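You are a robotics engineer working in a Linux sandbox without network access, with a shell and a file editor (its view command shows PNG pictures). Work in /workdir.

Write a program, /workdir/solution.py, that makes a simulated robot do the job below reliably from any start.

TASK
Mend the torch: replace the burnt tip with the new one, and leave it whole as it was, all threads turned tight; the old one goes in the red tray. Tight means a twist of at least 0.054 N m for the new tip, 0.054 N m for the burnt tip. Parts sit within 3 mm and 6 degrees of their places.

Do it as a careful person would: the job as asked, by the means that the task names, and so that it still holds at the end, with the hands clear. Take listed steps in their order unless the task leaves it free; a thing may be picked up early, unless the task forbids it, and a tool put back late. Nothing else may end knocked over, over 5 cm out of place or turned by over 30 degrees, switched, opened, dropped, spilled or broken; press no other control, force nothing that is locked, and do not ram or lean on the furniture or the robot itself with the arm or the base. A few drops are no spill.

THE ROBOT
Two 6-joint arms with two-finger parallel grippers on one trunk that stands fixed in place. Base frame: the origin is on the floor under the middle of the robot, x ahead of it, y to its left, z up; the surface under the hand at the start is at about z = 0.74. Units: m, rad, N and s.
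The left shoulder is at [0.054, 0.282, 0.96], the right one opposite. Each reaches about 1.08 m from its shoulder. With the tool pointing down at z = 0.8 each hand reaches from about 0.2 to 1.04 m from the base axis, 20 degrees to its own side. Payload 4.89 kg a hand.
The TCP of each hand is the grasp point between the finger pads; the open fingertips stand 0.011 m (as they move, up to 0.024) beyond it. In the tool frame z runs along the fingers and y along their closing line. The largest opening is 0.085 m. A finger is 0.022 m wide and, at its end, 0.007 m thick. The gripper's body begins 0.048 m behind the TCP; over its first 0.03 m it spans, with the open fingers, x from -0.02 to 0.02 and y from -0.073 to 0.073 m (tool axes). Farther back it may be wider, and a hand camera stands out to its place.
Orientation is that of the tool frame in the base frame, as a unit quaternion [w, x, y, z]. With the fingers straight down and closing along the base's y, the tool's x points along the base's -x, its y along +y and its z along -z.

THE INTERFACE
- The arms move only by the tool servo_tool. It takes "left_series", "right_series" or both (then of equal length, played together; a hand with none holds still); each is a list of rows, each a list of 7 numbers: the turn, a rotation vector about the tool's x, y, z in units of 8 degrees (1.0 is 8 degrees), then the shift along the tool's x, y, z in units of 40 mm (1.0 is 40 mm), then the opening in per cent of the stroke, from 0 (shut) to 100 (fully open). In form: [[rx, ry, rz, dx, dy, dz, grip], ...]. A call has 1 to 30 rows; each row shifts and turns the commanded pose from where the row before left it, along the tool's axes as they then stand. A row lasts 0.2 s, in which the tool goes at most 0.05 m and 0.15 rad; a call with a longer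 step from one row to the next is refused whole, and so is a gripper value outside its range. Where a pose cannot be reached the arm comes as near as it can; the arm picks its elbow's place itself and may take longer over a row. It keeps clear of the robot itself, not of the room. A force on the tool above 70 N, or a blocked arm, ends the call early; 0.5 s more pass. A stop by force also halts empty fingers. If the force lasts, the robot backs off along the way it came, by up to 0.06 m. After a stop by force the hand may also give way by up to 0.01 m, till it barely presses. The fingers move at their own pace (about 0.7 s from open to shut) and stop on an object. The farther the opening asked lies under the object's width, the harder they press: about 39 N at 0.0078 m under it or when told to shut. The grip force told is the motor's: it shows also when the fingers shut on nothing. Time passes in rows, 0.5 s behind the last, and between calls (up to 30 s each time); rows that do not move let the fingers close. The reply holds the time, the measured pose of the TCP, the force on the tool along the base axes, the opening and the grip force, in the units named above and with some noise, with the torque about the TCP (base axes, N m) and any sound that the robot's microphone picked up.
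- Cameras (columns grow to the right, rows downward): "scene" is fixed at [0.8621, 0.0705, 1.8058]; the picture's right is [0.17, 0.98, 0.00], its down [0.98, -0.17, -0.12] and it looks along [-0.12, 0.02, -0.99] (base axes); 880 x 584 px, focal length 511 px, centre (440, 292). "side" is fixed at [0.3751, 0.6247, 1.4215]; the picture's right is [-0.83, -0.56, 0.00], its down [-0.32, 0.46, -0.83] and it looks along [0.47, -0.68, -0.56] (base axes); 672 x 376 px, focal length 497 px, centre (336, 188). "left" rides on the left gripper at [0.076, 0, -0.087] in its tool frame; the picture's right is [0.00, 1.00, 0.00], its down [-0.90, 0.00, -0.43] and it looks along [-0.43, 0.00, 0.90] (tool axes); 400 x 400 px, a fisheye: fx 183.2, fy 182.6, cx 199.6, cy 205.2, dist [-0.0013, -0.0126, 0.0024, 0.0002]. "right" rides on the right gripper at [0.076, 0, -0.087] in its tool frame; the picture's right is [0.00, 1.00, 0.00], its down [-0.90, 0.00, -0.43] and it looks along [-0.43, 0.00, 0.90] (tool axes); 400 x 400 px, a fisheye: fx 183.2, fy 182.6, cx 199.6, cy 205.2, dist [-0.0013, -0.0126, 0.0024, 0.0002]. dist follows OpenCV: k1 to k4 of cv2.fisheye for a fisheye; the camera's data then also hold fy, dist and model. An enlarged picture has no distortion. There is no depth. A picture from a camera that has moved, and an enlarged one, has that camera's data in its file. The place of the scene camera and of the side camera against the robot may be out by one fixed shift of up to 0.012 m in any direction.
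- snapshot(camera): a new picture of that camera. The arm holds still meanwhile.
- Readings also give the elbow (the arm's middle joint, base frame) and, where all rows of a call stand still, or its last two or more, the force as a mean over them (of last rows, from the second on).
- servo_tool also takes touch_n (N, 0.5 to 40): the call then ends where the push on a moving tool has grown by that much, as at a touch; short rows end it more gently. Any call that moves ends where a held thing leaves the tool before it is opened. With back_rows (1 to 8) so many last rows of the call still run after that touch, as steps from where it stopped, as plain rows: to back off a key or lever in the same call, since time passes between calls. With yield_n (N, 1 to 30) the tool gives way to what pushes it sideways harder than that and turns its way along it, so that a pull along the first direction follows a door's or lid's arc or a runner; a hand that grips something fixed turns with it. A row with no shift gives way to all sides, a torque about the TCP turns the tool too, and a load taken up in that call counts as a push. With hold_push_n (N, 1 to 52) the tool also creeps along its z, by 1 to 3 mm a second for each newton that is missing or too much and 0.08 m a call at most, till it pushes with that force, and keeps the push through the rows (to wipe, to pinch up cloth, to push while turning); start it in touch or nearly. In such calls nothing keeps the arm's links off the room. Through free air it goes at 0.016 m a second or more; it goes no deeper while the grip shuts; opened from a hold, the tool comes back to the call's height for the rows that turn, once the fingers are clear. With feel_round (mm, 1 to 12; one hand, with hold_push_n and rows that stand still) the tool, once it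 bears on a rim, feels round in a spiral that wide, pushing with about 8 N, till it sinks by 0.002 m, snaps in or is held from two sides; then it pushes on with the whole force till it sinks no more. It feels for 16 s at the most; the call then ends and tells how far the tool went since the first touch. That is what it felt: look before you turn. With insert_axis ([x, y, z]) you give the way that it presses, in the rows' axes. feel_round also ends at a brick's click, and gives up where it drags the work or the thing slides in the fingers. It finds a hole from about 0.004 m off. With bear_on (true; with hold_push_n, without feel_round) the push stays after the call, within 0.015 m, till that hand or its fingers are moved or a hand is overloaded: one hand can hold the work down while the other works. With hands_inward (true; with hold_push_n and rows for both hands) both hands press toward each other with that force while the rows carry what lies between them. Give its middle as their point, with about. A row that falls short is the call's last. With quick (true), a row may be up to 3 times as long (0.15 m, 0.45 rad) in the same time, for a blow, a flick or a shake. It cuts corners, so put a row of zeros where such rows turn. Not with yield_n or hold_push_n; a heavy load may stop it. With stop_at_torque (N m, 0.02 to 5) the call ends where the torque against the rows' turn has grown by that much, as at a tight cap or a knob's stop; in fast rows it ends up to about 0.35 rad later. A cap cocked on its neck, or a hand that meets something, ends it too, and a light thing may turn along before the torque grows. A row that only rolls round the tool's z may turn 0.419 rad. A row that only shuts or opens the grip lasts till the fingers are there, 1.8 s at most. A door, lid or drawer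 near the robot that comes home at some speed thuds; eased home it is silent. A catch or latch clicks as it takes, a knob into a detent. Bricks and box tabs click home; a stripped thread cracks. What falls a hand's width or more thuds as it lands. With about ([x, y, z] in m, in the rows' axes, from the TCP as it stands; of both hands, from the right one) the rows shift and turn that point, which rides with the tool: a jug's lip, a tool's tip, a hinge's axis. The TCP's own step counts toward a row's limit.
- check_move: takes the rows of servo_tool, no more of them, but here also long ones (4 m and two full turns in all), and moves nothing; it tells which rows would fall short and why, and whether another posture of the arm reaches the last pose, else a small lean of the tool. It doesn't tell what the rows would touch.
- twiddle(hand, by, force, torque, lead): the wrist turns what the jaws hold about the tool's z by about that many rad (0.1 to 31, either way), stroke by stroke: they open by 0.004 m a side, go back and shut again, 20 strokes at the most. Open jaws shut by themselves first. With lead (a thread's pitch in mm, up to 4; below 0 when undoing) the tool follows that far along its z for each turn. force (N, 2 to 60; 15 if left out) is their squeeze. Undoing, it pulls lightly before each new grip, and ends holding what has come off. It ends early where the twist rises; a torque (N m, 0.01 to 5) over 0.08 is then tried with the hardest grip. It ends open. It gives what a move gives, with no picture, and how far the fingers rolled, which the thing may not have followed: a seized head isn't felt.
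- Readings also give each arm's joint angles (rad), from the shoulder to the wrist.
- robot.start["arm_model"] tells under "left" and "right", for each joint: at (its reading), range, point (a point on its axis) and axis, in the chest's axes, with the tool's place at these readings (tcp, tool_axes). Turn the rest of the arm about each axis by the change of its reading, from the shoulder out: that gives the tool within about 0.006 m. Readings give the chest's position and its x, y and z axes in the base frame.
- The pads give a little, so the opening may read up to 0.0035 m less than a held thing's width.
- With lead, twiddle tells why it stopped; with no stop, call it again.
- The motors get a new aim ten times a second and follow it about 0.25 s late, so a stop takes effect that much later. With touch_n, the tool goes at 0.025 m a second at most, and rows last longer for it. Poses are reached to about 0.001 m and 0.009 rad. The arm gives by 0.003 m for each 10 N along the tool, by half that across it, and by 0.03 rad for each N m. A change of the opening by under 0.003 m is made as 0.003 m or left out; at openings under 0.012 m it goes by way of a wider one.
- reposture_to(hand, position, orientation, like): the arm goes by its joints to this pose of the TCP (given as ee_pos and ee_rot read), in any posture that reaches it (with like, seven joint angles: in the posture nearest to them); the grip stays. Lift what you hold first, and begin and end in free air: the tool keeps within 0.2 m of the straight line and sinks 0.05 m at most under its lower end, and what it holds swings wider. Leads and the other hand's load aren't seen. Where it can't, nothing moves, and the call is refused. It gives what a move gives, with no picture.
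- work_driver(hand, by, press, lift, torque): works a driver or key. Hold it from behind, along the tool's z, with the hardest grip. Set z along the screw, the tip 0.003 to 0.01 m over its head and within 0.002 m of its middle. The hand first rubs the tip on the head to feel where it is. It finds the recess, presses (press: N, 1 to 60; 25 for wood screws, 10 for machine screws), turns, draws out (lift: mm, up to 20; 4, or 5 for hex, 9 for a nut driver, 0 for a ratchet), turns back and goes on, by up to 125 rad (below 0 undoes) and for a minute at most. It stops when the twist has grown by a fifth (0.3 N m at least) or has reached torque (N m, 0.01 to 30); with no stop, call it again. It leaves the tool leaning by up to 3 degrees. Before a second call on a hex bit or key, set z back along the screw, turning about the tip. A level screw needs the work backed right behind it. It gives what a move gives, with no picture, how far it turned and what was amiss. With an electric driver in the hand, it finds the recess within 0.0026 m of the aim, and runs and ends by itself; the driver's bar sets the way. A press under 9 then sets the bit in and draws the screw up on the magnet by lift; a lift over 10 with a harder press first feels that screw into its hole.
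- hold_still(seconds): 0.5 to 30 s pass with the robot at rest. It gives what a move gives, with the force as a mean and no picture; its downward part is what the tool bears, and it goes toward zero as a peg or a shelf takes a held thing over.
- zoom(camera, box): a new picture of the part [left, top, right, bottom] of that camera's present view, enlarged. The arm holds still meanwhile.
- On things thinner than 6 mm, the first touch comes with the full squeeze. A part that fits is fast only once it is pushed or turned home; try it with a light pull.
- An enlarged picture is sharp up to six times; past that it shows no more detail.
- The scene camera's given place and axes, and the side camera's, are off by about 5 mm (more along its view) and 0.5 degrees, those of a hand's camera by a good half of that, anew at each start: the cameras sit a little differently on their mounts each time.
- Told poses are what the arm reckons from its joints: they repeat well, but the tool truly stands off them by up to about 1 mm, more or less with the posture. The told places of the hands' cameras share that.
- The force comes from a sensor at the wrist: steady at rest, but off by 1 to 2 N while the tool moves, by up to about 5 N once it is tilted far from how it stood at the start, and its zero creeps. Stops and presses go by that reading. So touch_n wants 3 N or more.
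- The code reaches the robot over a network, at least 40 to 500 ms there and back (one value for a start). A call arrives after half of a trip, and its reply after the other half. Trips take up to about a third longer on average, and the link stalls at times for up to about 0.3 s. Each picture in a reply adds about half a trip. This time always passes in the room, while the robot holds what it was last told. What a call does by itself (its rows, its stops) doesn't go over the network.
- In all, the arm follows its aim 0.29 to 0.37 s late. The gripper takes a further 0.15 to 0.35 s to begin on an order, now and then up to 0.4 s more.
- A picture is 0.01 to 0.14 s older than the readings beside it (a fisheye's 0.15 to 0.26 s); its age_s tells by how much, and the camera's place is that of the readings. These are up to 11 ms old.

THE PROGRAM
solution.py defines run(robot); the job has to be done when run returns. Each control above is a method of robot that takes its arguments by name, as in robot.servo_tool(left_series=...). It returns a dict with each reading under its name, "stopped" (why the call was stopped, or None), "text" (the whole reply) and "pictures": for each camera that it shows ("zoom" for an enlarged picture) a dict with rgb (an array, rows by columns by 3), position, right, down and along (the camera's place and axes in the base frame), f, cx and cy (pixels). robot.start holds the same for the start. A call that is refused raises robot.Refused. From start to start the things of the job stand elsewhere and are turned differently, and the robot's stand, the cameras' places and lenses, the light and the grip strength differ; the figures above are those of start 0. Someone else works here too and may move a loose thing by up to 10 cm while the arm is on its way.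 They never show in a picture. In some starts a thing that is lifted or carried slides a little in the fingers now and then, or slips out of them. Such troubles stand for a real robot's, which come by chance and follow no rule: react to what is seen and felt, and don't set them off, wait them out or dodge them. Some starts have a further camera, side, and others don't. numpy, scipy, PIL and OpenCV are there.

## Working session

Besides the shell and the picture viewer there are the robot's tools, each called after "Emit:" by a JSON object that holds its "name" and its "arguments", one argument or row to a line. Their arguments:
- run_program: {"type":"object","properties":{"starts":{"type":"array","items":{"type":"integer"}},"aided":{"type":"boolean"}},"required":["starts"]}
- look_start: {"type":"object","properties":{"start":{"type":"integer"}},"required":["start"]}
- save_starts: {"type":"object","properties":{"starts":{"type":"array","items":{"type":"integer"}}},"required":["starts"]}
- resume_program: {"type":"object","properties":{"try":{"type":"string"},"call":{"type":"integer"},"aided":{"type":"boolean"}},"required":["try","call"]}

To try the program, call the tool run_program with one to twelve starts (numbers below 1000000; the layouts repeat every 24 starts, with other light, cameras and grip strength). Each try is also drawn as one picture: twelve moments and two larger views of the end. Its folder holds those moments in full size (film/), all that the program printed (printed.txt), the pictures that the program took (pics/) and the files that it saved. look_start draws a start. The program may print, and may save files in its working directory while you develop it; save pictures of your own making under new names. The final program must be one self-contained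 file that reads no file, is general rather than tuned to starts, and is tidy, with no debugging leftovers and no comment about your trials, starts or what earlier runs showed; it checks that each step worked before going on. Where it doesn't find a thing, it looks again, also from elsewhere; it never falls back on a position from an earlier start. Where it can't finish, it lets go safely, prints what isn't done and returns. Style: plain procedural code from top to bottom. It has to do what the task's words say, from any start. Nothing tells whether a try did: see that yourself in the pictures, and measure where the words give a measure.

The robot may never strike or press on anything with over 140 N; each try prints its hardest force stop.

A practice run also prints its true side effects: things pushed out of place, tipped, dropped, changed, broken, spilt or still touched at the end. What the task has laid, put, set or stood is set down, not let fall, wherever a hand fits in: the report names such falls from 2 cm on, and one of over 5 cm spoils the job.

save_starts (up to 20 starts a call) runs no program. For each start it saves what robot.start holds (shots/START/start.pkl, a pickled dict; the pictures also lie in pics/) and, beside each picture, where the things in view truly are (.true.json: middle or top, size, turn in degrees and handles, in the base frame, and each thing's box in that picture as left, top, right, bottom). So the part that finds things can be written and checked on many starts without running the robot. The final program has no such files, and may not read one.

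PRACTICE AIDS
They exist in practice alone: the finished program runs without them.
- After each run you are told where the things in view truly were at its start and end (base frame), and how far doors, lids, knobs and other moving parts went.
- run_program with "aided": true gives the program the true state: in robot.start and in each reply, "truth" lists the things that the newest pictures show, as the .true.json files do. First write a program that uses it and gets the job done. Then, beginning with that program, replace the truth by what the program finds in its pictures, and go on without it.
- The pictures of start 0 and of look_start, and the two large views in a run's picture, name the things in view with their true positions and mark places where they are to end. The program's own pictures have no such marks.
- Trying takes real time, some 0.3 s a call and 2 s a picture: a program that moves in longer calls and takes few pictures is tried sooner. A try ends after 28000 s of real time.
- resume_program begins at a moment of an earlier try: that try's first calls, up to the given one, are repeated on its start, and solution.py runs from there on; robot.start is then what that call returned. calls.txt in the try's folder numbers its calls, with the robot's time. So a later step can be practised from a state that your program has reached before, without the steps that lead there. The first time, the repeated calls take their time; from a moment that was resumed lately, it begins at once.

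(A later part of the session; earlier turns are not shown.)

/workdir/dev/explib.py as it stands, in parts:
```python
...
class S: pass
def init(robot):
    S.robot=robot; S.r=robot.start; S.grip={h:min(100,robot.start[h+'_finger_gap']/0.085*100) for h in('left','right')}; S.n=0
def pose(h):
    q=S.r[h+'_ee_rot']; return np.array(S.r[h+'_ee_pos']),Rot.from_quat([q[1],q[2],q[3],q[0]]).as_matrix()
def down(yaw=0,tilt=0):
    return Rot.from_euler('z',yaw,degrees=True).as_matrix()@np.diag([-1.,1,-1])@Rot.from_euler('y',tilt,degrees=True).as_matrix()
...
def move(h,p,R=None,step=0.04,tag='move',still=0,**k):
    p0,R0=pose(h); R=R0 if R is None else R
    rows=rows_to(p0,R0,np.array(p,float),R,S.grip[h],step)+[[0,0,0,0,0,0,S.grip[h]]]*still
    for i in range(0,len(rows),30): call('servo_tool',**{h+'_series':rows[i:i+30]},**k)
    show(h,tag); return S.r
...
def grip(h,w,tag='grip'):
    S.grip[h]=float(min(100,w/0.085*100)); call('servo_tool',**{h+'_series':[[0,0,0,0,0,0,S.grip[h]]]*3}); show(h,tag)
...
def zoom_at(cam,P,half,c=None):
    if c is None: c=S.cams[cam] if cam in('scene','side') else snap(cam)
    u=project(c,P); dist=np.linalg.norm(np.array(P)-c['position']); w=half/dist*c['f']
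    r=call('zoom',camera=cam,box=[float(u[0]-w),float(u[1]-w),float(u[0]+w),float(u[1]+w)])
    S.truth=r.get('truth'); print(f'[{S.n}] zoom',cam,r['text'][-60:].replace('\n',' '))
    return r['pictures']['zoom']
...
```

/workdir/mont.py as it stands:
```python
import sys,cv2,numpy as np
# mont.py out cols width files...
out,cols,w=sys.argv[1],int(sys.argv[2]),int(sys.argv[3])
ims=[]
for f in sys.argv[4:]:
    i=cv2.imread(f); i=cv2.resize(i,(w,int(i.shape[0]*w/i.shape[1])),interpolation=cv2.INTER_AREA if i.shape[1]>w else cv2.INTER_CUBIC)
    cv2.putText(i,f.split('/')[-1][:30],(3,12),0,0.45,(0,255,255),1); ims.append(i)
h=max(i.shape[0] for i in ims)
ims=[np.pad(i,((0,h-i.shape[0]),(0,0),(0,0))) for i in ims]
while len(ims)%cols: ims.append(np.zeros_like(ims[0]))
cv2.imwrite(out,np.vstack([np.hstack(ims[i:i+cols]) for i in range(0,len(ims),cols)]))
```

Emit:
{"name": "resume_program", "arguments": {
  "try": "005_start14",
  "call": 75,
  "aided": true
}}

```text
start 14: the program ran to its end; ended at 325 s after 32 calls; force stops 0; side effects: none; picture: runs/006_start14/film.png
truly, at the start (base frame, m): new tip middle [0.698, 0.041, 0.746], turned -50.0 degrees; torch shroud middle [0.785, 0.02, 0.87], turned -90.0 degrees; burnt tip middle [0.785, 0.02, 0.879], turned -90.0 degrees; red tray top [0.845, 0.14, 0.744], turned -90.0 degrees; round bush middle [0.775, 0.26, 0.759], turned -90.0 degrees; square end piece middle [0.795, 0.345, 0.75], turned -90.0 degrees; round bush middle [0.835, 0.26, 0.759], turned -90.0 degrees; upright square tube middle [0.895, 0.345, 0.785], turned -90.0 degrees; hexagon boss middle [0.895, 0.26, 0.764], turned -90.0 degrees; red tray middle [0.845, 0.14, 0.755], turned -90.0 degrees; slotted foot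 plate middle [0.855, 0.515, 0.758], turned -90.0 degrees
truly, at the end (base frame, m): gas diffuser middle [0.62, 0.22, 0.757], turned -89.0 degrees; new tip middle [0.698, 0.041, 0.746], turned -50.0 degrees; torch shroud middle [0.62, 0.12, 0.774], turned -90.0 degrees; burnt tip middle [0.785, 0.02, 0.879], turned 39.0 degrees; red tray top [0.845, 0.14, 0.744], turned -90.0 degrees; red tray middle [0.845, 0.14, 0.755], turned -90.0 degrees; round bush middle [0.775, 0.26, 0.759], turned -90.0 degrees; round bush middle [0.835, 0.26, 0.759], turned -90.0 degrees; hexagon boss middle [0.895, 0.26, 0.764], turned -90.0 degrees; leaflet middle [1.109, 0.024, 0.873], turned -107.0 degrees; square end piece middle [0.795, 0.345, 0.75], turned -90.0 degrees; upright square tube middle [0.895, 0.345, 0.785], turned -90.0 degrees
ft 4.48 times; it has an f, cx and cy of its own
[6] shift          t=210.2 p=[0.7851 0.0195 0.9216] z=[ 0.0084 -0.015  -0.9999] yaw=129.8 F=[0.4, -0.4, -0.3] T=[0.07, 0.06, -0.04] gap=0.0124 gf=36.7 stop=None
   TRUTH ([0.785, 0.02, 0.909], 40.0, 1)
[10] zoom left 5.57 times; it has an f, cx and cy of its own
[12] zoom left 8.15 times; it has an f, cx and cy of its own
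[13] move           t=211.9 p=[0.785  0.0194 0.9127] z=[ 0.0084 -0.015  -0.9999] yaw=129.8 F=[0.4, 0.3, 0.4] T=[-0.03, 0.04, -0.01] gap=0.0124 gf=37.5 stop=None
[14] move           t=212.8 p=[0.7849 0.0196 0.9136] z=[ 0.0084 -0.015  -0.9999] yaw=129.8 F=[-0.3, 0.0, 0.1] T=[0.02, -0.04, -0.01] gap=0.0124 gf=36.7 stop=None
[15] move           t=217.5 p=[0.7853 0.0195 0.8964] z=[ 0.0093 -0.0132 -0.9999] yaw=129.8 F=[-0.1, 0.4, 1.2] T=[-0.04, -0.04, 0.0] gap=0.0124 gf=37.2 stop=stopped in row 21 (left hand): the force on the tool changed by as much as was asked; the commanded pose now lies on the row's line, as far along as the tool got
      >> stopped in row 21 (left hand): the force on the tool changed by as much as was asked; the commanded pose now lies on the row's line, as far along as the tool got
[16] hold           t=218.6 p=[0.7853 0.0195 0.8964] z=[ 0.0093 -0.0132 -0.9999] yaw=129.8 F=[0.31, 0.02, 0.77] T=[0.03, -0.01, 0.0] gap=0.0124 gf=36.9 stop=None
   TRUTH ([0.785, 0.02, 0.884], 40.0, 0)
[19] grip           t=220.6 p=[0.7853 0.0195 0.8964] z=[ 0.0093 -0.0132 -0.9999] yaw=129.8 F=[0.24, 0.08, 0.66] T=[0.0, 0.04, 0.0] gap=0.03 gf=0.1 stop=None
   TRUTH ([0.785, 0.02, 0.884], 40.0, 0)
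[23] zoom left 4.29 times; it has an f, cx and cy of its own
[24] grip           t=223.1 p=[0.7853 0.0195 0.8964] z=[ 0.0093 -0.0132 -0.9999] yaw=129.8 F=[0.21, 0.04, 0.66] T=[-0.02, 0.07, -0.01] gap=0.0124 gf=36.7 stop=None
[25] twiddle        t=288.9 p=[0.7858 0.0199 0.8932] z=[-0.0089 -0.0128 -0.9999] yaw=-170.2 F=[-0.38, 0.07, 0.6] T=[-0.02, -0.01, -0.02] gap=0.0192 gf=0.0 stop=None
      >> fingers rolled: 20.944
      >> strokes: 7
   TRUTH ([0.785, 0.02, 0.88], -80.0, 0)
[28] twiddle        t=324.1 p=[0.7853 0.0196 0.8925] z=[ 0.0024 -0.0059 -1.    ] yaw=6.9 F=[0.59, -0.26, 0.74] T=[0.09, 0.08, -0.02] gap=0.0192 gf=0.1 stop=the twist at the wrist rose to the torque asked for
      >> fingers rolled: 3.962
      >> strokes: 4
      >> stopped: the twist at the wrist rose to the torque asked for
   TRUTH ([0.785, 0.02, 0.879], 39.0, 0)
[32] zoom left 4.15 times; it has an f, cx and cy of its own
```

```bash
cd /workdir; grep -v "stops so far" runs/006_start14/printed.txt | cut -c1-230 | head -14; python3 mont.py /tmp/a.png 5 320 runs/006_start14/pics/*zoom*.png
```

```text
[1] twiddle        t=206.7 p=[0.7851 0.0195 0.9012] z=[ 0.0084 -0.015  -0.9999] yaw=129.8 F=[0.0, -0.2, -0.1] T=[0.05, -0.01, -0.02] gap=0.0124 gf=36.8 stop=it has come off its thread and is still held
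      >> fingers rolled: -12.566
      >> strokes: 5
      >> stopped: it has come off its thread and is still held
   TRUTH ([0.785, 0.02, 0.889], 40.0, 1)
[5] zoom left 4.48 times; it has an f, cx and cy of its own
[6] shift          t=210.2 p=[0.7851 0.0195 0.9216] z=[ 0.0084 -0.015  -0.9999] yaw=129.8 F=[0.4, -0.4, -0.3] T=[0.07, 0.06, -0.04] gap=0.0124 gf=36.7 stop=None
   TRUTH ([0.785, 0.02, 0.909], 40.0, 1)
[10] zoom left 5.57 times; it has an f, cx and cy of its own
[12] zoom left 8.15 times; it has an f, cx and cy of its own
[13] move           t=211.9 p=[0.785  0.0194 0.9127] z=[ 0.0084 -0.015  -0.9999] yaw=129.8 F=[0.4, 0.3, 0.4] T=[-0.03, 0.04, -0.01] gap=0.0124 gf=37.5 stop=None
[14] move           t=212.8 p=[0.7849 0.0196 0.9136] z=[ 0.0084 -0.015  -0.9999] yaw=129.8 F=[-0.3, 0.0, 0.1] T=[0.02, -0.04, -0.01] gap=0.0124 gf=36.7 stop=None
[15] move           t=217.5 p=[0.7853 0.0195 0.8964] z=[ 0.0093 -0.0132 -0.9999] yaw=129.8 F=[-0.1, 0.4, 1.2] T=[-0.04, -0.04, 0.0] gap=0.0124 gf=37.2 stop=stopped in row 21 (left hand): the force on the tool changed by as much as
      >> stopped in row 21 (left hand): the force on the tool changed by as much as was asked; the commanded pose now lies on the row's line, as far along as the tool got
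```

View /tmp/a.png

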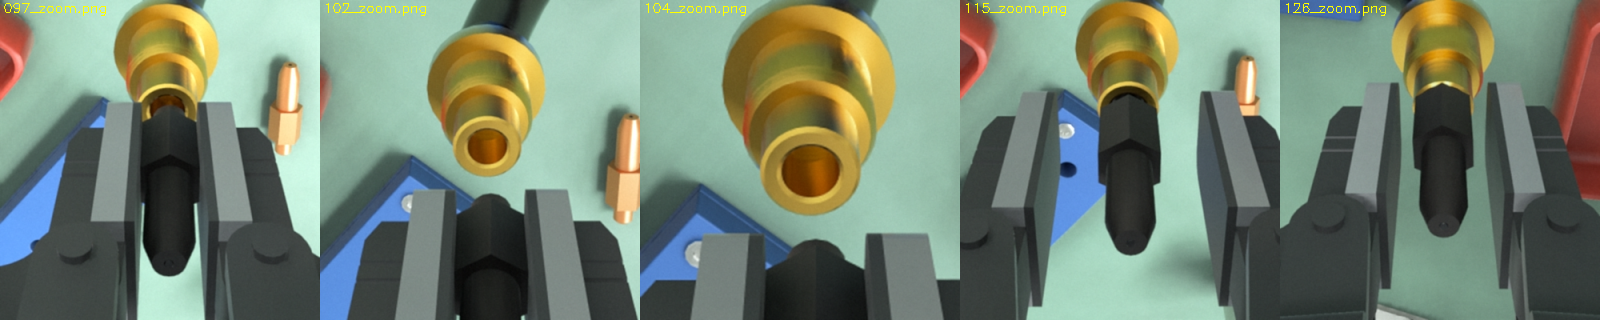

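```bash
cd /workdir/dev && cat > e3.py <<'EOF'
def run(robot):
    init(robot); S.cams=robot.start['pictures']
    h='left'; Z=np.array([0,0,1.])
    move('right',[0.4,-0.4,1.1])
    P=np.array([0.62,0.05,0.9])
    c=S.cams['scene']; d=P-c['position']; az=np.degrees(np.arctan2(d[1],d[0])); print('az',az)
    yaw=(az+90+90)%180-90
    move(h,P,down(yaw)); move(h,P,down(yaw))
    print('POSE',S.r['left_ee_pos'],S.r['left_ee_rot'])
    zoom_at('scene',P+Z*0.1,0.14)
    grip(h,0.024); zoom_at('scene',P+Z*0.1,0.14)
    move(h,P,down(yaw+90)); move(h,P,down(yaw+90))
    print('POSE',S.r['left_ee_pos'],S.r['left_ee_rot'])
    zoom_at('scene',P+Z*0.1,0.14)
    grip(h,0.085); zoom_at('scene',P+Z*0.1,0.14)
    move(h,[0.6,0.05,0.85],down(0)); move(h,[0.6,0.05,0.85],down(0))
    for w in (0.085,0.06,0.04,0.025,0.012):
        grip(h,w); p,R=pose(h); zoom_at(h,p+R[:,2]*0.01,0.055); print('POSE',S.r['left_ee_pos'],S.r['left_ee_rot'])
    for T in ([0.75,0.0,0.95],[0.75,0.0,0.92],[0.75,0.0,0.91],[0.6,0.2,0.8],[0.6,0.2,0.79],[0.82,0.05,0.97]):
        for k in range(4): move(h,T,down(0),tag='k%d'%k)
EOF
cat explib.py e3.py > ../solution.py
```

```text
(no output)
```

Emit:
{"name": "run_program", "arguments": {
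  "starts": [11],
  "aided": true
}}

```text
start 11: the program ran to its end; ended at 72 s after 52 calls; force stops 0; side effects: none; picture: runs/007_start11/film.png
truly, at the start (base frame, m): new tip middle [0.759, -0.07, 0.746], turned 94.0 degrees; torch shroud middle [0.835, -0.03, 0.87], turned -90.0 degrees; red tray top [0.895, 0.09, 0.744], turned -90.0 degrees
truly, at the end (base frame, m): new tip middle [0.759, -0.07, 0.746], turned 94.0 degrees; torch shroud middle [0.835, -0.03, 0.87], turned -90.0 degrees; red tray top [0.895, 0.09, 0.744], turned -90.0 degrees; red tray middle [0.895, 0.09, 0.755], turned -90.0 degrees; round bush middle [0.825, 0.21, 0.759], turned -90.0 degrees; round bush middle [0.885, 0.21, 0.759], turned -90.0 degrees; hexagon boss middle [0.945, 0.21, 0.764], turned -90.0 degrees; square end piece middle [0.845, 0.295, 0.75], turned -90.0 degrees; upright square tube middle [0.945, 0.295, 0.785], turned -90.0 degrees; leaflet middle [1.113, -0.065, 0.873], turned -81.0 degrees
0124 gf=0.1 stop=None
[37] k0             t=50.8 p=[ 0.7499 -0.0004  0.9097] z=[ 0.  0. -1.] yaw=-0.5 F=[-1.3, 0.6, -0.4] T=[-0.09, -0.19, 0.01] gap=0.0124 gf=0.0 stop=None
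[38] k1             t=52.0 p=[0.7502 0.0008 0.9096] z=[ 0.  0. -1.] yaw=0.1 F=[-0.8, 1.2, -1.1] T=[-0.16, -0.12, 0.01] gap=0.0124 gf=0.1 stop=None
[39] k2             t=53.2 p=[ 0.75   -0.0004  0.9096] z=[ 0.  0. -1.] yaw=0.1 F=[-0.5, 0.8, -1.0] T=[-0.11, -0.07, 0.0] gap=0.0124 gf=0.0 stop=None
[40] k3             t=54.4 p=[ 0.75   -0.0002  0.9106] z=[ 0.  0. -1.] yaw=0.1 F=[-1.2, 0.7, -1.4] T=[-0.09, -0.18, -0.01] gap=0.0124 gf=0.0 stop=None
[41] k0             t=56.8 p=[0.6004 0.2014 0.8013] z=[ 0.004 -0.004 -1.   ] yaw=-0.0 F=[-0.5, 0.3, -0.6] T=[-0.04, -0.08, -0.01] gap=0.0124 gf=0.0 stop=None
[42] k1             t=58.0 p=[0.6003 0.2002 0.7992] z=[-0.006   0.01   -0.9999] yaw=-0.5 F=[-0.4, 1.0, 0.8] T=[-0.15, -0.05, 0.0] gap=0.0124 gf=0.1 stop=None
[43] k2             t=59.3 p=[0.6001 0.1999 0.8005] z=[ 0.002 -0.004 -1.   ] yaw=0.2 F=[-0.8, 0.6, -0.2] T=[-0.08, -0.12, 0.0] gap=0.0124 gf=0.1 stop=None
[44] k3             t=60.5 p=[0.6003 0.2    0.7992] z=[ 0.002 -0.004 -1.   ] yaw=0.2 F=[-0.7, 0.1, -0.3] T=[-0.01, -0.1, -0.01] gap=0.0124 gf=0.0 stop=None
[45] k0             t=61.7 p=[0.5993 0.2    0.7907] z=[-0.004  0.006 -1.   ] yaw=-0.3 F=[-0.9, 0.6, -0.8] T=[-0.08, -0.13, 0.0] gap=0.0124 gf=0.1 stop=None
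[46] k1             t=62.9 p=[0.6003 0.1999 0.7904] z=[ 0.002 -0.002 -1.   ] yaw=0.2 F=[-0.4, 0.4, -0.9] T=[-0.06, -0.06, -0.01] gap=0.0124 gf=0.0 stop=None
[47] k2             t=64.1 p=[0.6003 0.2    0.7894] z=[ 0.002 -0.004 -1.   ] yaw=0.2 F=[-0.5, 0.6, -1.2] T=[-0.07, -0.08, 0.01] gap=0.0124 gf=0.1 stop=None
[48] k3             t=65.3 p=[0.6    0.2    0.7904] z=[ 0.004  0.006 -1.   ] yaw=-0.5 F=[-0.3, 0.7, 0.1] T=[-0.11, -0.05, 0.01] gap=0.0124 gf=0.0 stop=None
[49] k0             t=68.2 p=[0.8209 0.0498 0.9689] z=[-0.008  0.002 -1.   ] yaw=0.2 F=[-0.7, 0.8, -0.2] T=[-0.11, -0.11, 0.01] gap=0.0124 gf=0.0 stop=None
[50] k1             t=69.4 p=[0.8203 0.0504 0.9696] z=[-0.    -0.002 -1.   ] yaw=-0.3 F=[-1.0, 1.3, -0.7] T=[-0.18, -0.14, -0.01] gap=0.0124 gf=0.0 stop=None
[51] k2             t=70.6 p=[0.82   0.0503 0.9707] z=[ 0.    -0.002 -1.   ] yaw=0.2 F=[-0.4, 1.5, -1.0] T=[-0.22, -0.07, -0.01] gap=0.0124 gf=0.1 stop=None
[52] k3             t=71.8 p=[0.8197 0.0493 0.9695] z=[ 0.    -0.002 -1.   ] yaw=0.2 F=[-1.0, 1.7, -0.2] T=[-0.24, -0.15, -0.01] gap=0.0124 gf=0.0 stop=None
```

```bash
cd /workdir; cut -c1-110 runs/007_start11/printed.txt | head -60 | grep -v "zoom\|grip"; ls runs/007_start11/pics | grep zoom.png
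```

```text
[1] move           t=2.1 p=[ 0.4002 -0.3996  1.0996] z=[ 0.006  0.004 -1.   ] yaw=0.0 F=[0.2, 0.3, 0.0] T=[-0.
az 90.64512190723215
[2] move           t=4.9 p=[0.6196 0.0502 0.8996] z=[-0.     0.004 -1.   ] yaw=0.3 F=[-0.9, 1.0, -1.6] T=[-0.1
[3] move           t=6.1 p=[0.6202 0.0502 0.9005] z=[ 0.002  0.002 -1.   ] yaw=0.9 F=[-0.7, 0.7, -0.5] T=[-0.1
POSE [0.6202, 0.0502, 0.9005] [0.001, -0.008, 1.0, 0.001]
[7] move           t=13.0 p=[0.6204 0.0502 0.8998] z=[ 0.     -0.0028 -1.    ] yaw=90.8 F=[-0.9, 1.2, -0.4] T=
[8] move           t=14.2 p=[0.6204 0.0502 0.8999] z=[ 0.     -0.0028 -1.    ] yaw=90.6 F=[-0.8, 1.1, -0.3] T=
POSE [0.6204, 0.0502, 0.8999] [0.001, 0.711, -0.703, 0.001]
[12] move           t=21.4 p=[0.5998 0.0506 0.85  ] z=[ 0.  0. -1.] yaw=-0.1 F=[-0.3, 0.0, -0.7] T=[0.01, -0.0
[13] move           t=22.6 p=[0.6006 0.0491 0.8503] z=[ 0.  0. -1.] yaw=0.1 F=[-0.9, 0.7, -0.3] T=[-0.1, -0.12
POSE [0.6006, 0.0491, 0.8503] [0.0, -0.001, 1.0, 0.0]
POSE [0.6005, 0.0491, 0.8503] [0.0, -0.001, 1.0, 0.0]
POSE [0.6005, 0.0491, 0.8503] [0.0, -0.001, 1.0, 0.0]
POSE [0.6005, 0.0491, 0.8503] [0.0, -0.001, 1.0, 0.0]
POSE [0.6005, 0.0491, 0.8503] [0.0, -0.001, 1.0, 0.0]
[29] k0             t=41.0 p=[0.7497 0.0002 0.9492] z=[-0.002 -0.    -1.   ] yaw=0.1 F=[-0.8, 0.7, -0.8] T=[-0
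[30] k1             t=42.2 p=[ 0.7506 -0.0002  0.95  ] z=[ 0.  0. -1.] yaw=0.1 F=[-1.0, 0.5, 0.2] T=[-0.1, -0.
[31] k2             t=43.5 p=[0.75   0.0003 0.9503] z=[ 0.  0. -1.] yaw=0.1 F=[-0.6, 1.3, 0.0] T=[-0.2, -0.1, 
[32] k3             t=44.7 p=[0.75   0.0003 0.9501] z=[ 0.  0. -1.] yaw=-0.5 F=[-0.9, 1.8, -0.3] T=[-0.27, -0.
[33] k0             t=45.9 p=[ 0.7498 -0.0003  0.9193] z=[ 0.  0. -1.] yaw=0.1 F=[-0.5, 1.1, 0.2] T=[-0.15, -0
[34] k1             t=47.1 p=[ 0.75   -0.0001  0.9203] z=[ 0.  0. -1.] yaw=0.1 F=[-0.5, 1.3, -0.1] T=[-0.19, -
[35] k2             t=48.3 p=[ 0.75   -0.0001  0.9202] z=[ 0.  0. -1.] yaw=0.1 F=[-0.7, 1.3, 0.2] T=[-0.19, -0
[36] k3             t=49.5 p=[ 0.75   -0.0001  0.9202] z=[ 0.  0. -1.] yaw=0.1 F=[-0.6, 1.4, 0.3] T=[-0.21, -0
[37] k0             t=50.8 p=[ 0.7499 -0.0004  0.9097] z=[ 0.  0. -1.] yaw=-0.5 F=[-1.3, 0.6, -0.4] T=[-0.09, 
[38] k1             t=52.0 p=[0.7502 0.0008 0.9096] z=[ 0.  0. -1.] yaw=0.1 F=[-0.8, 1.2, -1.1] T=[-0.16, -0.1
[39] k2             t=53.2 p=[ 0.75   -0.0004  0.9096] z=[ 0.  0. -1.] yaw=0.1 F=[-0.5, 0.8, -1.0] T=[-0.11, -
[40] k3             t=54.4 p=[ 0.75   -0.0002  0.9106] z=[ 0.  0. -1.] yaw=0.1 F=[-1.2, 0.7, -1.4] T=[-0.09, -
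[41] k0             t=56.8 p=[0.6004 0.2014 0.8013] z=[ 0.004 -0.004 -1.   ] yaw=-0.0 F=[-0.5, 0.3, -0.6] T=[-
[42] k1             t=58.0 p=[0.6003 0.2002 0.7992] z=[-0.006   0.01   -0.9999] yaw=-0.5 F=[-0.4, 1.0, 0.8] T=
[43] k2             t=59.3 p=[0.6001 0.1999 0.8005] z=[ 0.002 -0.004 -1.   ] yaw=0.2 F=[-0.8, 0.6, -0.2] T=[-0
[44] k3             t=60.5 p=[0.6003 0.2    0.7992] z=[ 0.002 -0.004 -1.   ] yaw=0.2 F=[-0.7, 0.1, -0.3] T=[-0
[45] k0             t=61.7 p=[0.5993 0.2    0.7907] z=[-0.004  0.006 -1.   ] yaw=-0.3 F=[-0.9, 0.6, -0.8] T=[-
[46] k1             t=62.9 p=[0.6003 0.1999 0.7904] z=[ 0.002 -0.002 -1.   ] yaw=0.2 F=[-0.4, 0.4, -0.9] T=[-0
[47] k2             t=64.1 p=[0.6003 0.2    0.7894] z=[ 0.002 -0.004 -1.   ] yaw=0.2 F=[-0.5, 0.6, -1.2] T=[-0
[48] k3             t=65.3 p=[0.6    0.2    0.7904] z=[ 0.004  0.006 -1.   ] yaw=-0.5 F=[-0.3, 0.7, 0.1] T=[-0
[49] k0             t=68.2 p=[0.8209 0.0498 0.9689] z=[-0.008  0.002 -1.   ] yaw=0.2 F=[-0.7, 0.8, -0.2] T=[-0
[50] k1             t=69.4 p=[0.8203 0.0504 0.9696] z=[-0.    -0.002 -1.   ] yaw=-0.3 F=[-1.0, 1.3, -0.7] T=[-
[51] k2             t=70.6 p=[0.82   0.0503 0.9707] z=[ 0.    -0.002 -1.   ] yaw=0.2 F=[-0.4, 1.5, -1.0] T=[-0
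[52] k3             t=71.8 p=[0.8197 0.0493 0.9695] z=[ 0.    -0.002 -1.   ] yaw=0.2 F=[-1.0, 1.7, -0.2] T=[-0
005_zoom.png
007_zoom.png
011_zoom.png
013_zoom.png
019_zoom.png
023_zoom.png
026_zoom.png
030_zoom.png
033_zoom.png
```

```bash
cd /workdir; cat > /tmp/g.py <<'EOF'
import json,cv2,numpy as np,sys
sys.path.insert(0,'dev')
from explib import project
from scipy.spatial.transform import Rotation as Rot
out=[]
for n,p,q,ax in (('005',[0.6202, 0.0502, 0.9005],[0.001, -0.008, 1.0, 0.001],0),('007',[0.6202, 0.0502, 0.9005],[0.001, -0.008, 1.0, 0.001],0),('011',[0.6204, 0.0502, 0.8999],[0.001, 0.711, -0.703, 0.001],1),('013',[0.6204, 0.0502, 0.8999],[0.001, 0.711, -0.703, 0.001],1)):
    c={k:(np.array(v) if isinstance(v,list) else v) for k,v in json.load(open(f'runs/007_start11/pics/{n}_zoom.json')).items()}
    im=cv2.imread(f'runs/007_start11/pics/{n}_zoom.png')
    R=Rot.from_quat([*q[1:],q[0]]).as_matrix()
    a,z=np.meshgrid(np.arange(-0.12,0.12,0.0006),np.arange(-0.26,0.04,0.0006))
    P=np.array(p)+a[...,None]*R[:,ax]+z[...,None]*R[:,2]
    d=P-c['position']; u=c['cx']+c['f']*(d@c['right'])/(d@c['along']); v=c['cy']+c['f']*(d@c['down'])/(d@c['along'])
    w=cv2.remap(im,u.astype('f4'),v.astype('f4'),1)
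    w=np.clip(255*(w/255.)**0.6,0,255).astype('u1')
    for t in np.arange(-0.12,0.121,0.02): cv2.line(w,(int((t+0.12)/0.0006),0),(int((t+0.12)/0.0006),500),(0,0,255) if abs(t)<1e-6 else (0,200,200),1)
    for t in np.arange(-0.26,0.041,0.02): cv2.line(w,(0,int((t+0.26)/0.0006)),(400,int((t+0.26)/0.0006)),(0,0,255) if abs(t)<1e-6 else (0,200,200),1)
    out.append(w[:500,:400])
top=np.hstack(out)
bot=np.hstack([cv2.imread(f'runs/007_start11/pics/{n}_zoom.png') for n in('019','023','026','033')])
cv2.imwrite('/tmp/a.png',np.vstack([top,bot]))
EOF
python3 /tmp/g.py
```

```text
(no output)
```

View /tmp/a.png

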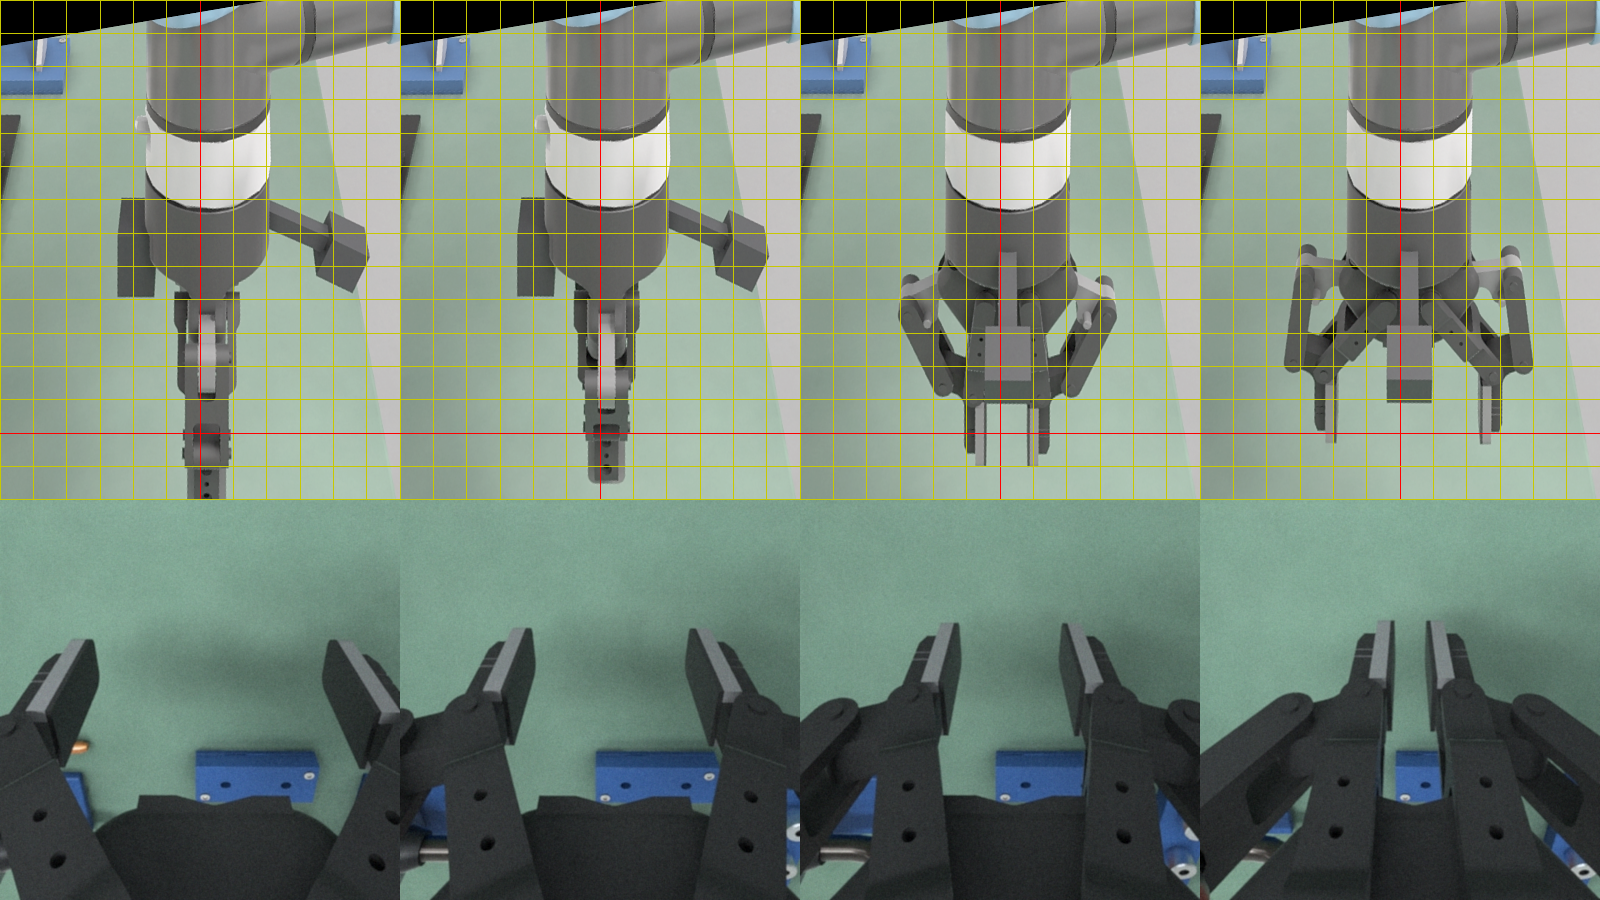

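```bash
cd /workdir/dev
cat > p1_motion.py <<'EOF'
from types import SimpleNamespace

import cv2
import numpy as np
from scipy import ndimage
from scipy.spatial.transform import Rotation

UP = np.array([0.0, 0.0, 1.0])
DOWN = np.diag([-1.0, 1.0, -1.0])       # tool axes with the fingers straight down
SIDE = {"left": 1, "right": -1}
STROKE = 0.085

job = SimpleNamespace()                 # all that is known of the robot and the bench


class Trouble(Exception):
    """A step did not work out."""


# ---------------------------------------------------------------- poses

def turn(axis, angle):
    return Rotation.from_euler(axis, angle).as_matrix()


def frame(position, axes=np.eye(3)):
    pose = np.eye(4)
    pose[:3, :3], pose[:3, 3] = axes, position
    return pose


def shifted(pose, by):
    return frame(pose[:3, 3] + by, pose[:3, :3])


def carry(pose, points):
    return points @ pose[:3, :3].T + pose[:3, 3]


def unit(vectors):
    return vectors / (np.linalg.norm(vectors, axis=-1, keepdims=True) + 1e-12)


def shoulder(hand):
    return np.array([0.06, 0.42 * SIDE[hand], 0.96])


def posture_of(hand, pose):
    """Arm heading, the wrist's reach and height, and the tool's pitch, lean and roll."""
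    wrist = pose[:3, 3] - 0.242 * pose[:3, 2] - shoulder(hand)
    heading = np.arctan2(wrist[1], wrist[0]) + SIDE[hand] * np.arcsin(min(1, 0.134 / np.hypot(*wrist[:2])))
    back = turn("z", -heading)
    pitch, lean, roll = Rotation.from_matrix(back @ pose[:3, :3] @ DOWN).as_euler("YXZ")
    reach, _, height = back @ wrist - 0.1 * turn("y", pitch)[:, 0]
    return np.array([heading, reach, height, pitch, lean, roll])


def pose_of(hand, posture):
    heading, reach, height, pitch, lean, roll = posture
    axes = turn("z", heading) @ turn("YXZ", [pitch, lean, roll]) @ DOWN
    wrist = np.array([reach, -0.134 * SIDE[hand], height]) + 0.1 * turn("y", pitch)[:, 0]
    return frame(shoulder(hand) + turn("z", heading) @ wrist + 0.242 * axes[:, 2], axes)


def reachable(hand, pose):
    heading, reach, height, pitch, lean, roll = posture_of(hand, pose)
    return (reach > 0.12 and np.hypot(reach, height) < 0.808 and abs(heading) < 1.2
            and abs(pitch) < 1.1 and abs(lean) < 1.0 and abs(roll) < 2.95)


def fingertip(gap):
    """How far the fingertips stand beyond the TCP at this opening."""
    return -0.0334 + np.sqrt(0.0573 ** 2 - (gap / 2 - 0.0064) ** 2)


# ---------------------------------------------------------------- moving

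def call(control, **arguments):
    reply = getattr(job.robot, control)(**arguments)
    if "left_ee_pos" in reply:
        job.readings = reply
    return reply


def tool(hand):
    w, x, y, z = job.readings[hand + "_ee_rot"]
    return frame(job.readings[hand + "_ee_pos"], Rotation.from_quat([x, y, z, w]).as_matrix())


def gap(hand):
    return job.readings[hand + "_finger_gap"]


def force(hand):
    return np.array(call("hold_still", seconds=0.5)[hand + "_mean force"])


def row(hand, start, end):
    step = np.linalg.inv(start) @ end
    rotation = Rotation.from_matrix(step[:3, :3]).as_rotvec()
    return [*(rotation / np.radians(8)).tolist(), *(step[:3, 3] / 0.04).tolist(), 100 * job.opening[hand] / STROKE]


def play(hand, poses, **options):
    """Lead the tool through poses, the first of which is where it stands. Tells why it stopped, if it did."""
    rows = [row(hand, a, b) for a, b in zip(poses, poses[1:])]
    for first in range(0, len(rows), 30):
        stopped = call("servo_tool", **{hand + "_series": rows[first:first + 30]}, **options)["stopped"]
        if stopped:
            return stopped
    return None


def line(start, end, step):
    shift = end[:3, 3] - start[:3, 3]
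    rotation = Rotation.from_matrix(start[:3, :3].T @ end[:3, :3]).as_rotvec()
    count = int(max(np.linalg.norm(shift) / step, np.linalg.norm(rotation) / 0.12)) + 1
    return [frame(start[:3, 3] + t * shift, start[:3, :3] @ Rotation.from_rotvec(t * rotation).as_matrix())
            for t in np.linspace(0, 1, count + 1)]


def sweep(hand, start, end):
    """Poses from start to end along the arm's own joints, which keeps within their ranges."""
    a, b = posture_of(hand, start), posture_of(hand, end)
    change = np.abs(b - a)
    travel = 0.9 * change[0] + np.hypot(*change[1:3]) + 0.27 * np.hypot(*change[3:5])
    count = int(max(travel / 0.04, np.hypot(change[0] + change[5], np.hypot(*change[3:5])) / 0.13)) + 1
    return [pose_of(hand, a + t * (b - a)) for t in np.linspace(0, 1, count + 1)]


def move(hand, goal, step=0.02, **options):
    return play(hand, line(tool(hand), goal, step), **options)


def nudge(hand, by, step=0.02, **options):
    return move(hand, shifted(tool(hand), by), step, **options)


def set_opening(hand, width):
    job.opening[hand] = float(width)
    play(hand, [np.eye(4)] * 4)


# ---------------------------------------------------------------- pictures

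def project(view, points):
    """Pixel places of points in the base frame."""
    x, y, z = np.moveaxis((points - view["position"]) @ np.array([view["right"], view["down"], view["along"]]).T, -1, 0)
    if view.get("model") == "fisheye":
        radius = np.hypot(x, y) + 1e-9
        angle = np.arctan2(radius, z)
        scale = angle * np.polyval([*view["dist"][::-1], 1], angle ** 2) / radius
    else:
        scale = 1 / np.maximum(z, 1e-3)
    return np.stack([view["cx"] + view["f"] * scale * x, view["cy"] + view.get("fy", view["f"]) * scale * y], -1)
EOF
cat > e4.py <<'EOF'
import pickle,time
def run(robot):
    job.robot,job.readings=robot,robot.start
    job.opening={h:STROKE for h in SIDE}
    out=[]
    def keep(r,h,key,tag):
        v=dict(r['pictures'][key]); v['tool']=tool(h); v['gap']=gap(h); v['hand']=h; v['tag']=tag; v['truth']=r.get('truth'); v['q']=job.readings[h+'_joint angles']; out.append(v); return v
    for h in SIDE:
        s=SIDE[h]
        for i,(x,y,yaw) in enumerate(((0.62,0.12,0),(0.78,0.10,130),(0.80,0.32,110),(0.5,0.32,0))):
            goal=frame([x,y*s,1.05],turn('z',np.radians(yaw*s))@DOWN)
            job.opening[h]=STROKE if i==0 else 0.03
            st=play(h,sweep(h,tool(h),goal)+[goal]*2)
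            print(h,st,reachable(h,goal),np.round(tool(h)[:3,3]-goal[:3,3],4),np.round(posture_of(h,tool(h)),3),job.readings[h+'_joint angles'])
            v=keep(call('snapshot',camera=h),h,h,'survey')
            if i in(0,3):
                u=project(v,carry(tool(h),np.array([0,0,0.0]))); w=75 if i==0 else 45
                keep(call('zoom',camera=h,box=[u[0]-w,u[1]-w,u[0]+w,u[1]+w]),h,'zoom','fingers')
        play(h,sweep(h,tool(h),frame([0.33,0.32*s,1.12],DOWN)))
    pickle.dump(out,open('views.pkl','wb'))
EOF
cat p1_motion.py e4.py > ../solution.py
```

```text
(no output)
```

Emit:
{"name": "run_program", "arguments": {
  "starts": [2,16,17,9],
  "aided": true
}}

```text
start 2: the program ran to its end; ended at 36 s after 22 calls; force stops 0; side effects: none; picture: runs/008_start2/film.png
truly, at the start (base frame, m): gas diffuser middle [0.685, -0.03, 0.87], turned -90.0 degrees; new tip middle [0.721, -0.09, 0.754], turned -162.0 degrees; torch shroud middle [0.685, -0.03, 0.87], turned -90.0 degrees; burnt tip middle [0.685, -0.03, 0.879], turned -90.0 degrees; red tray top [0.763, 0.041, 0.744], turned -144.0 degrees; round bush middle [0.675, 0.21, 0.759], turned -90.0 degrees; round bush middle [0.735, 0.21, 0.759], turned -90.0 degrees; square end piece middle [0.695, 0.295, 0.75], turned -90.0 degrees; hexagon boss middle [0.795, 0.21, 0.764], turned -90.0 degrees; upright square tube middle [0.795, 0.295, 0.785], turned -90.0 degrees; red tray middle [0.763, 0.041, 0.755], turned -144.0 degrees
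truly, at the end (base frame, m): gas diffuser middle [0.685, -0.03, 0.87], turned -90.0 degrees; new tip middle [0.721, -0.09, 0.754], turned -162.0 degrees; torch shroud middle [0.685, -0.03, 0.87], turned -90.0 degrees; burnt tip middle [0.685, -0.03, 0.879], turned -90.0 degrees; red tray top [0.763, 0.041, 0.744], turned -144.0 degrees
left None True [-0.0007 -0.0002 -0.0003] [-0.28   0.52   0.332 -0.002  0.001  0.28 ] [0.279, 0.323, 0.0, 1.431, 1.754, 1.571, 0.279]
left None True [ 0.      0.0003 -0.0004] [-0.246  0.678  0.332  0.007 -0.003  2.517] [0.246, 0.738, 0.0, 0.787, 1.52, 1.567, 2.517]
left None True [0.0009 0.0004 0.0001] [ 0.046  0.635  0.332 -0.004  0.002  1.87 ] [-0.045, 0.607, 0.0, 1.007, 1.62, 1.573, 1.869]
left None True [-0.0001 -0.0013  0.0001] [ 0.075  0.33   0.332 -0.004 -0.    -0.069] [-0.075, -0.12, 0.0, 1.923, 1.806, 1.571, -0.068]
right None True [-0.0006 -0.0006 -0.0001] [ 0.278  0.52   0.332 -0.001  0.002 -0.278] [0.278, 0.321, 0.0, 1.431, 1.754, 1.569, 0.278]
right None True [0.0003 0.0012 0.0003] [ 0.25   0.678  0.333  0.004 -0.003 -2.516] [0.25, 0.74, 0.0, 0.784, 1.52, 1.574, 2.515]
right None True [ 0.0002 -0.0003  0.0001] [-4.600e-02  6.330e-01  3.320e-01 -6.000e-03 -1.000e-03 -1.877e+00] [-0.047, 0.606, 0.0, 1.012, 1.621, 1.571, 1.876]
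right None True [-0.0003 -0.0008  0.0005] [-0.082  0.33   0.333  0.     0.004  0.08 ] [-0.082, -0.122, 0.0, 1.923, 1.801, 1.567, -0.08]

start 16: the program ran to its end; ended at 34 s after 22 calls; force stops 0; side effects: none; picture: runs/008_start16/film.png
truly, at the start (base frame, m): new tip middle [0.584, 0.048, 0.746], turned 34.0 degrees; torch shroud middle [0.535, 0.02, 0.87], turned -90.0 degrees; red tray top [0.403, 0.14, 0.744], turned -100.0 degrees; round bush middle [0.525, 0.26, 0.759], turned -90.0 degrees; round bush middle [0.585, 0.26, 0.759], turned -90.0 degrees; upright square tube middle [0.645, 0.345, 0.785], turned -90.0 degrees; hexagon boss middle [0.645, 0.26, 0.764], turned -90.0 degrees; leaflet middle [0.783, -0.021, 0.873], turned -78.0 degrees; square end piece middle [0.545, 0.345, 0.75], turned -90.0 degrees; red tray middle [0.403, 0.14, 0.755], turned -100.0 degrees
truly, at the end (base frame, m): new tip middle [0.584, 0.048, 0.746], turned 34.0 degrees; torch shroud middle [0.535, 0.02, 0.87], turned -90.0 degrees; red tray top [0.403, 0.14, 0.744], turned -100.0 degrees; round bush middle [0.525, 0.26, 0.759], turned -90.0 degrees; red tray middle [0.403, 0.14, 0.755], turned -100.0 degrees; square end piece middle [0.545, 0.345, 0.75], turned -90.0 degrees; round bush middle [0.585, 0.26, 0.759], turned -90.0 degrees
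left None True [0.0005 0.0002 0.0003] [-0.279  0.521  0.332  0.     0.     0.279] [0.279, 0.325, 0.0, 1.426, 1.751, 1.571, 0.279]
left None True [-0.0009 -0.0001 -0.0001] [-2.480e-01  6.770e-01  3.320e-01  6.000e-03  1.000e-03  2.516e+00] [0.248, 0.737, 0.0, 0.789, 1.52, 1.573, 2.515]
left None True [ 0.      0.     -0.0004] [ 0.048  0.632  0.331 -0.008 -0.006  1.875] [-0.049, 0.604, 0.0, 1.016, 1.627, 1.564, 1.876]
left None True [0.0002 0.0005 0.0011] [ 0.078  0.333  0.334  0.006  0.002 -0.082] [-0.079, -0.117, 0.0, 1.915, 1.792, 1.573, -0.08]
right None True [0.0003 0.0003 0.0003] [ 0.28   0.521  0.332  0.     0.    -0.28 ] [0.279, 0.326, 0.0, 1.426, 1.751, 1.571, 0.279]
right None True [ 0.0002 -0.0008  0.0007] [ 0.246  0.676  0.333  0.     0.    -2.514] [0.246, 0.735, 0.0, 0.792, 1.525, 1.571, 2.517]
right None True [-0.0003  0.0006 -0.0003] [-4.500e-02  6.340e-01  3.320e-01 -1.000e-03 -2.000e-03 -1.874e+00] [-0.045, 0.607, 0.0, 1.009, 1.616, 1.571, 1.874]
right None True [-0.0003  0.0002 -0.0006] [-0.079  0.33   0.331 -0.002  0.002  0.079] [-0.079, -0.12, 0.0, 1.925, 1.806, 1.567, -0.079]

start 17: the program ran to its end; ended at 36 s after 22 calls; force stops 0; side effects: none; picture: runs/008_start17/film.png
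truly, at the start (base frame, m): new tip middle [0.744, 0.328, 0.746], turned 9.0 degrees; torch shroud middle [0.835, 0.12, 0.87], turned -90.0 degrees; red tray top [0.725, 0.176, 0.744], turned -73.0 degrees
truly, at the end (base frame, m): new tip middle [0.744, 0.328, 0.746], turned 9.0 degrees; torch shroud middle [0.835, 0.12, 0.87], turned -90.0 degrees; red tray top [0.725, 0.176, 0.744], turned -73.0 degrees
left None True [-0.0001  0.0002 -0.0007] [-0.279  0.52   0.331 -0.002  0.001  0.277] [0.279, 0.325, 0.0, 1.431, 1.756, 1.571, 0.278]
left None True [ 0.0008  0.0006 -0.0007] [-2.46e-01  6.79e-01  3.32e-01  9.00e-03 -2.00e-03  2.52e+00] [0.246, 0.742, 0.0, 0.782, 1.515, 1.569, 2.52]
left None True [ 0.0004 -0.0002  0.0002] [ 4.60e-02  6.34e-01  3.32e-01 -4.00e-03 -1.00e-03  1.87e+00] [-0.045, 0.607, 0.0, 1.007, 1.618, 1.571, 1.871]
left None True [ 0.0001 -0.0009 -0.0011] [ 0.075  0.33   0.33  -0.004  0.002 -0.071] [-0.075, -0.12, 0.0, 1.927, 1.81, 1.573, -0.072]
right None True [ 0.0001  0.     -0.0003] [ 0.279  0.522  0.332  0.002  0.001 -0.281] [0.279, 0.326, 0.0, 1.426, 1.751, 1.571, 0.281]
right None True [-0.0003  0.0006  0.0005] [ 2.490e-01  6.760e-01  3.320e-01 -0.000e+00 -2.000e-03 -2.517e+00] [0.248, 0.735, 0.0, 0.792, 1.525, 1.573, 2.519]
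right None True [ 0.0001  0.     -0.0003] [-0.047  0.634  0.332 -0.002  0.004 -1.874] [-0.047, 0.607, 0.0, 1.009, 1.616, 1.567, 1.874]
right None True [ 0.0002 -0.0003 -0.0009] [-0.074  0.332  0.331  0.001 -0.008  0.07 ] [-0.075, -0.117, 0.0, 1.922, 1.803, 1.578, -0.073]

start 9: the program ran to its end; ended at 40 s after 22 calls; force stops 0; side effects: none; picture: runs/008_start9/film.png
truly, at the start (base frame, m): new tip middle [0.89, 0.131, 0.746], turned -95.0 degrees; torch shroud middle [0.835, 0.12, 0.87], turned -90.0 degrees; red tray top [0.895, 0.24, 0.744], turned -90.0 degrees; round bush middle [0.825, 0.36, 0.759], turned -90.0 degrees; square end piece middle [0.845, 0.445, 0.75], turned -90.0 degrees; round bush middle [0.885, 0.36, 0.759], turned -90.0 degrees
truly, at the end (base frame, m): new tip middle [0.89, 0.131, 0.746], turned -95.0 degrees; torch shroud middle [0.835, 0.12, 0.87], turned -90.0 degrees; red tray top [0.895, 0.24, 0.744], turned -90.0 degrees
left None True [-0.0003  0.0004  0.0006] [-0.279  0.521  0.333  0.     0.     0.279] [0.279, 0.323, 0.0, 1.428, 1.751, 1.571, 0.279]
left None True [ 0.0006 -0.0002  0.0001] [-2.480e-01  6.790e-01  3.330e-01  6.000e-03  1.000e-03  2.516e+00] [0.248, 0.74, 0.0, 0.782, 1.517, 1.571, 2.517]
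left None True [-0.0003 -0.0001 -0.0001] [ 0.047  0.632  0.331 -0.008 -0.003  1.875] [-0.047, 0.602, 0.0, 1.018, 1.627, 1.567, 1.874]
left None True [-0.0001  0.0007  0.0008] [ 0.081  0.331  0.333  0.002 -0.002 -0.081] [-0.08, -0.12, 0.0, 1.92, 1.798, 1.569, -0.08]
right None True [ 0.0005 -0.0002 -0.0005] [ 0.279  0.521  0.332  0.     0.    -0.281] [0.279, 0.325, 0.0, 1.429, 1.754, 1.571, 0.279]
right None True [-0.0012  0.0013  0.0002] [ 2.490e-01  6.750e-01  3.320e-01 -2.000e-03  0.000e+00 -2.515e+00] [0.25, 0.731, 0.0, 0.801, 1.532, 1.571, 2.515]
right None True [ 0.0001 -0.0009  0.0003] [-0.047  0.635  0.333  0.003 -0.002 -1.875] [-0.047, 0.611, 0.0, 0.998, 1.606, 1.573, 1.876]
right None True [ 0.0007  0.0003 -0.0011] [-0.079  0.33   0.33  -0.006  0.002  0.079] [-0.079, -0.12, 0.0, 1.925, 1.81, 1.569, -0.079]
```

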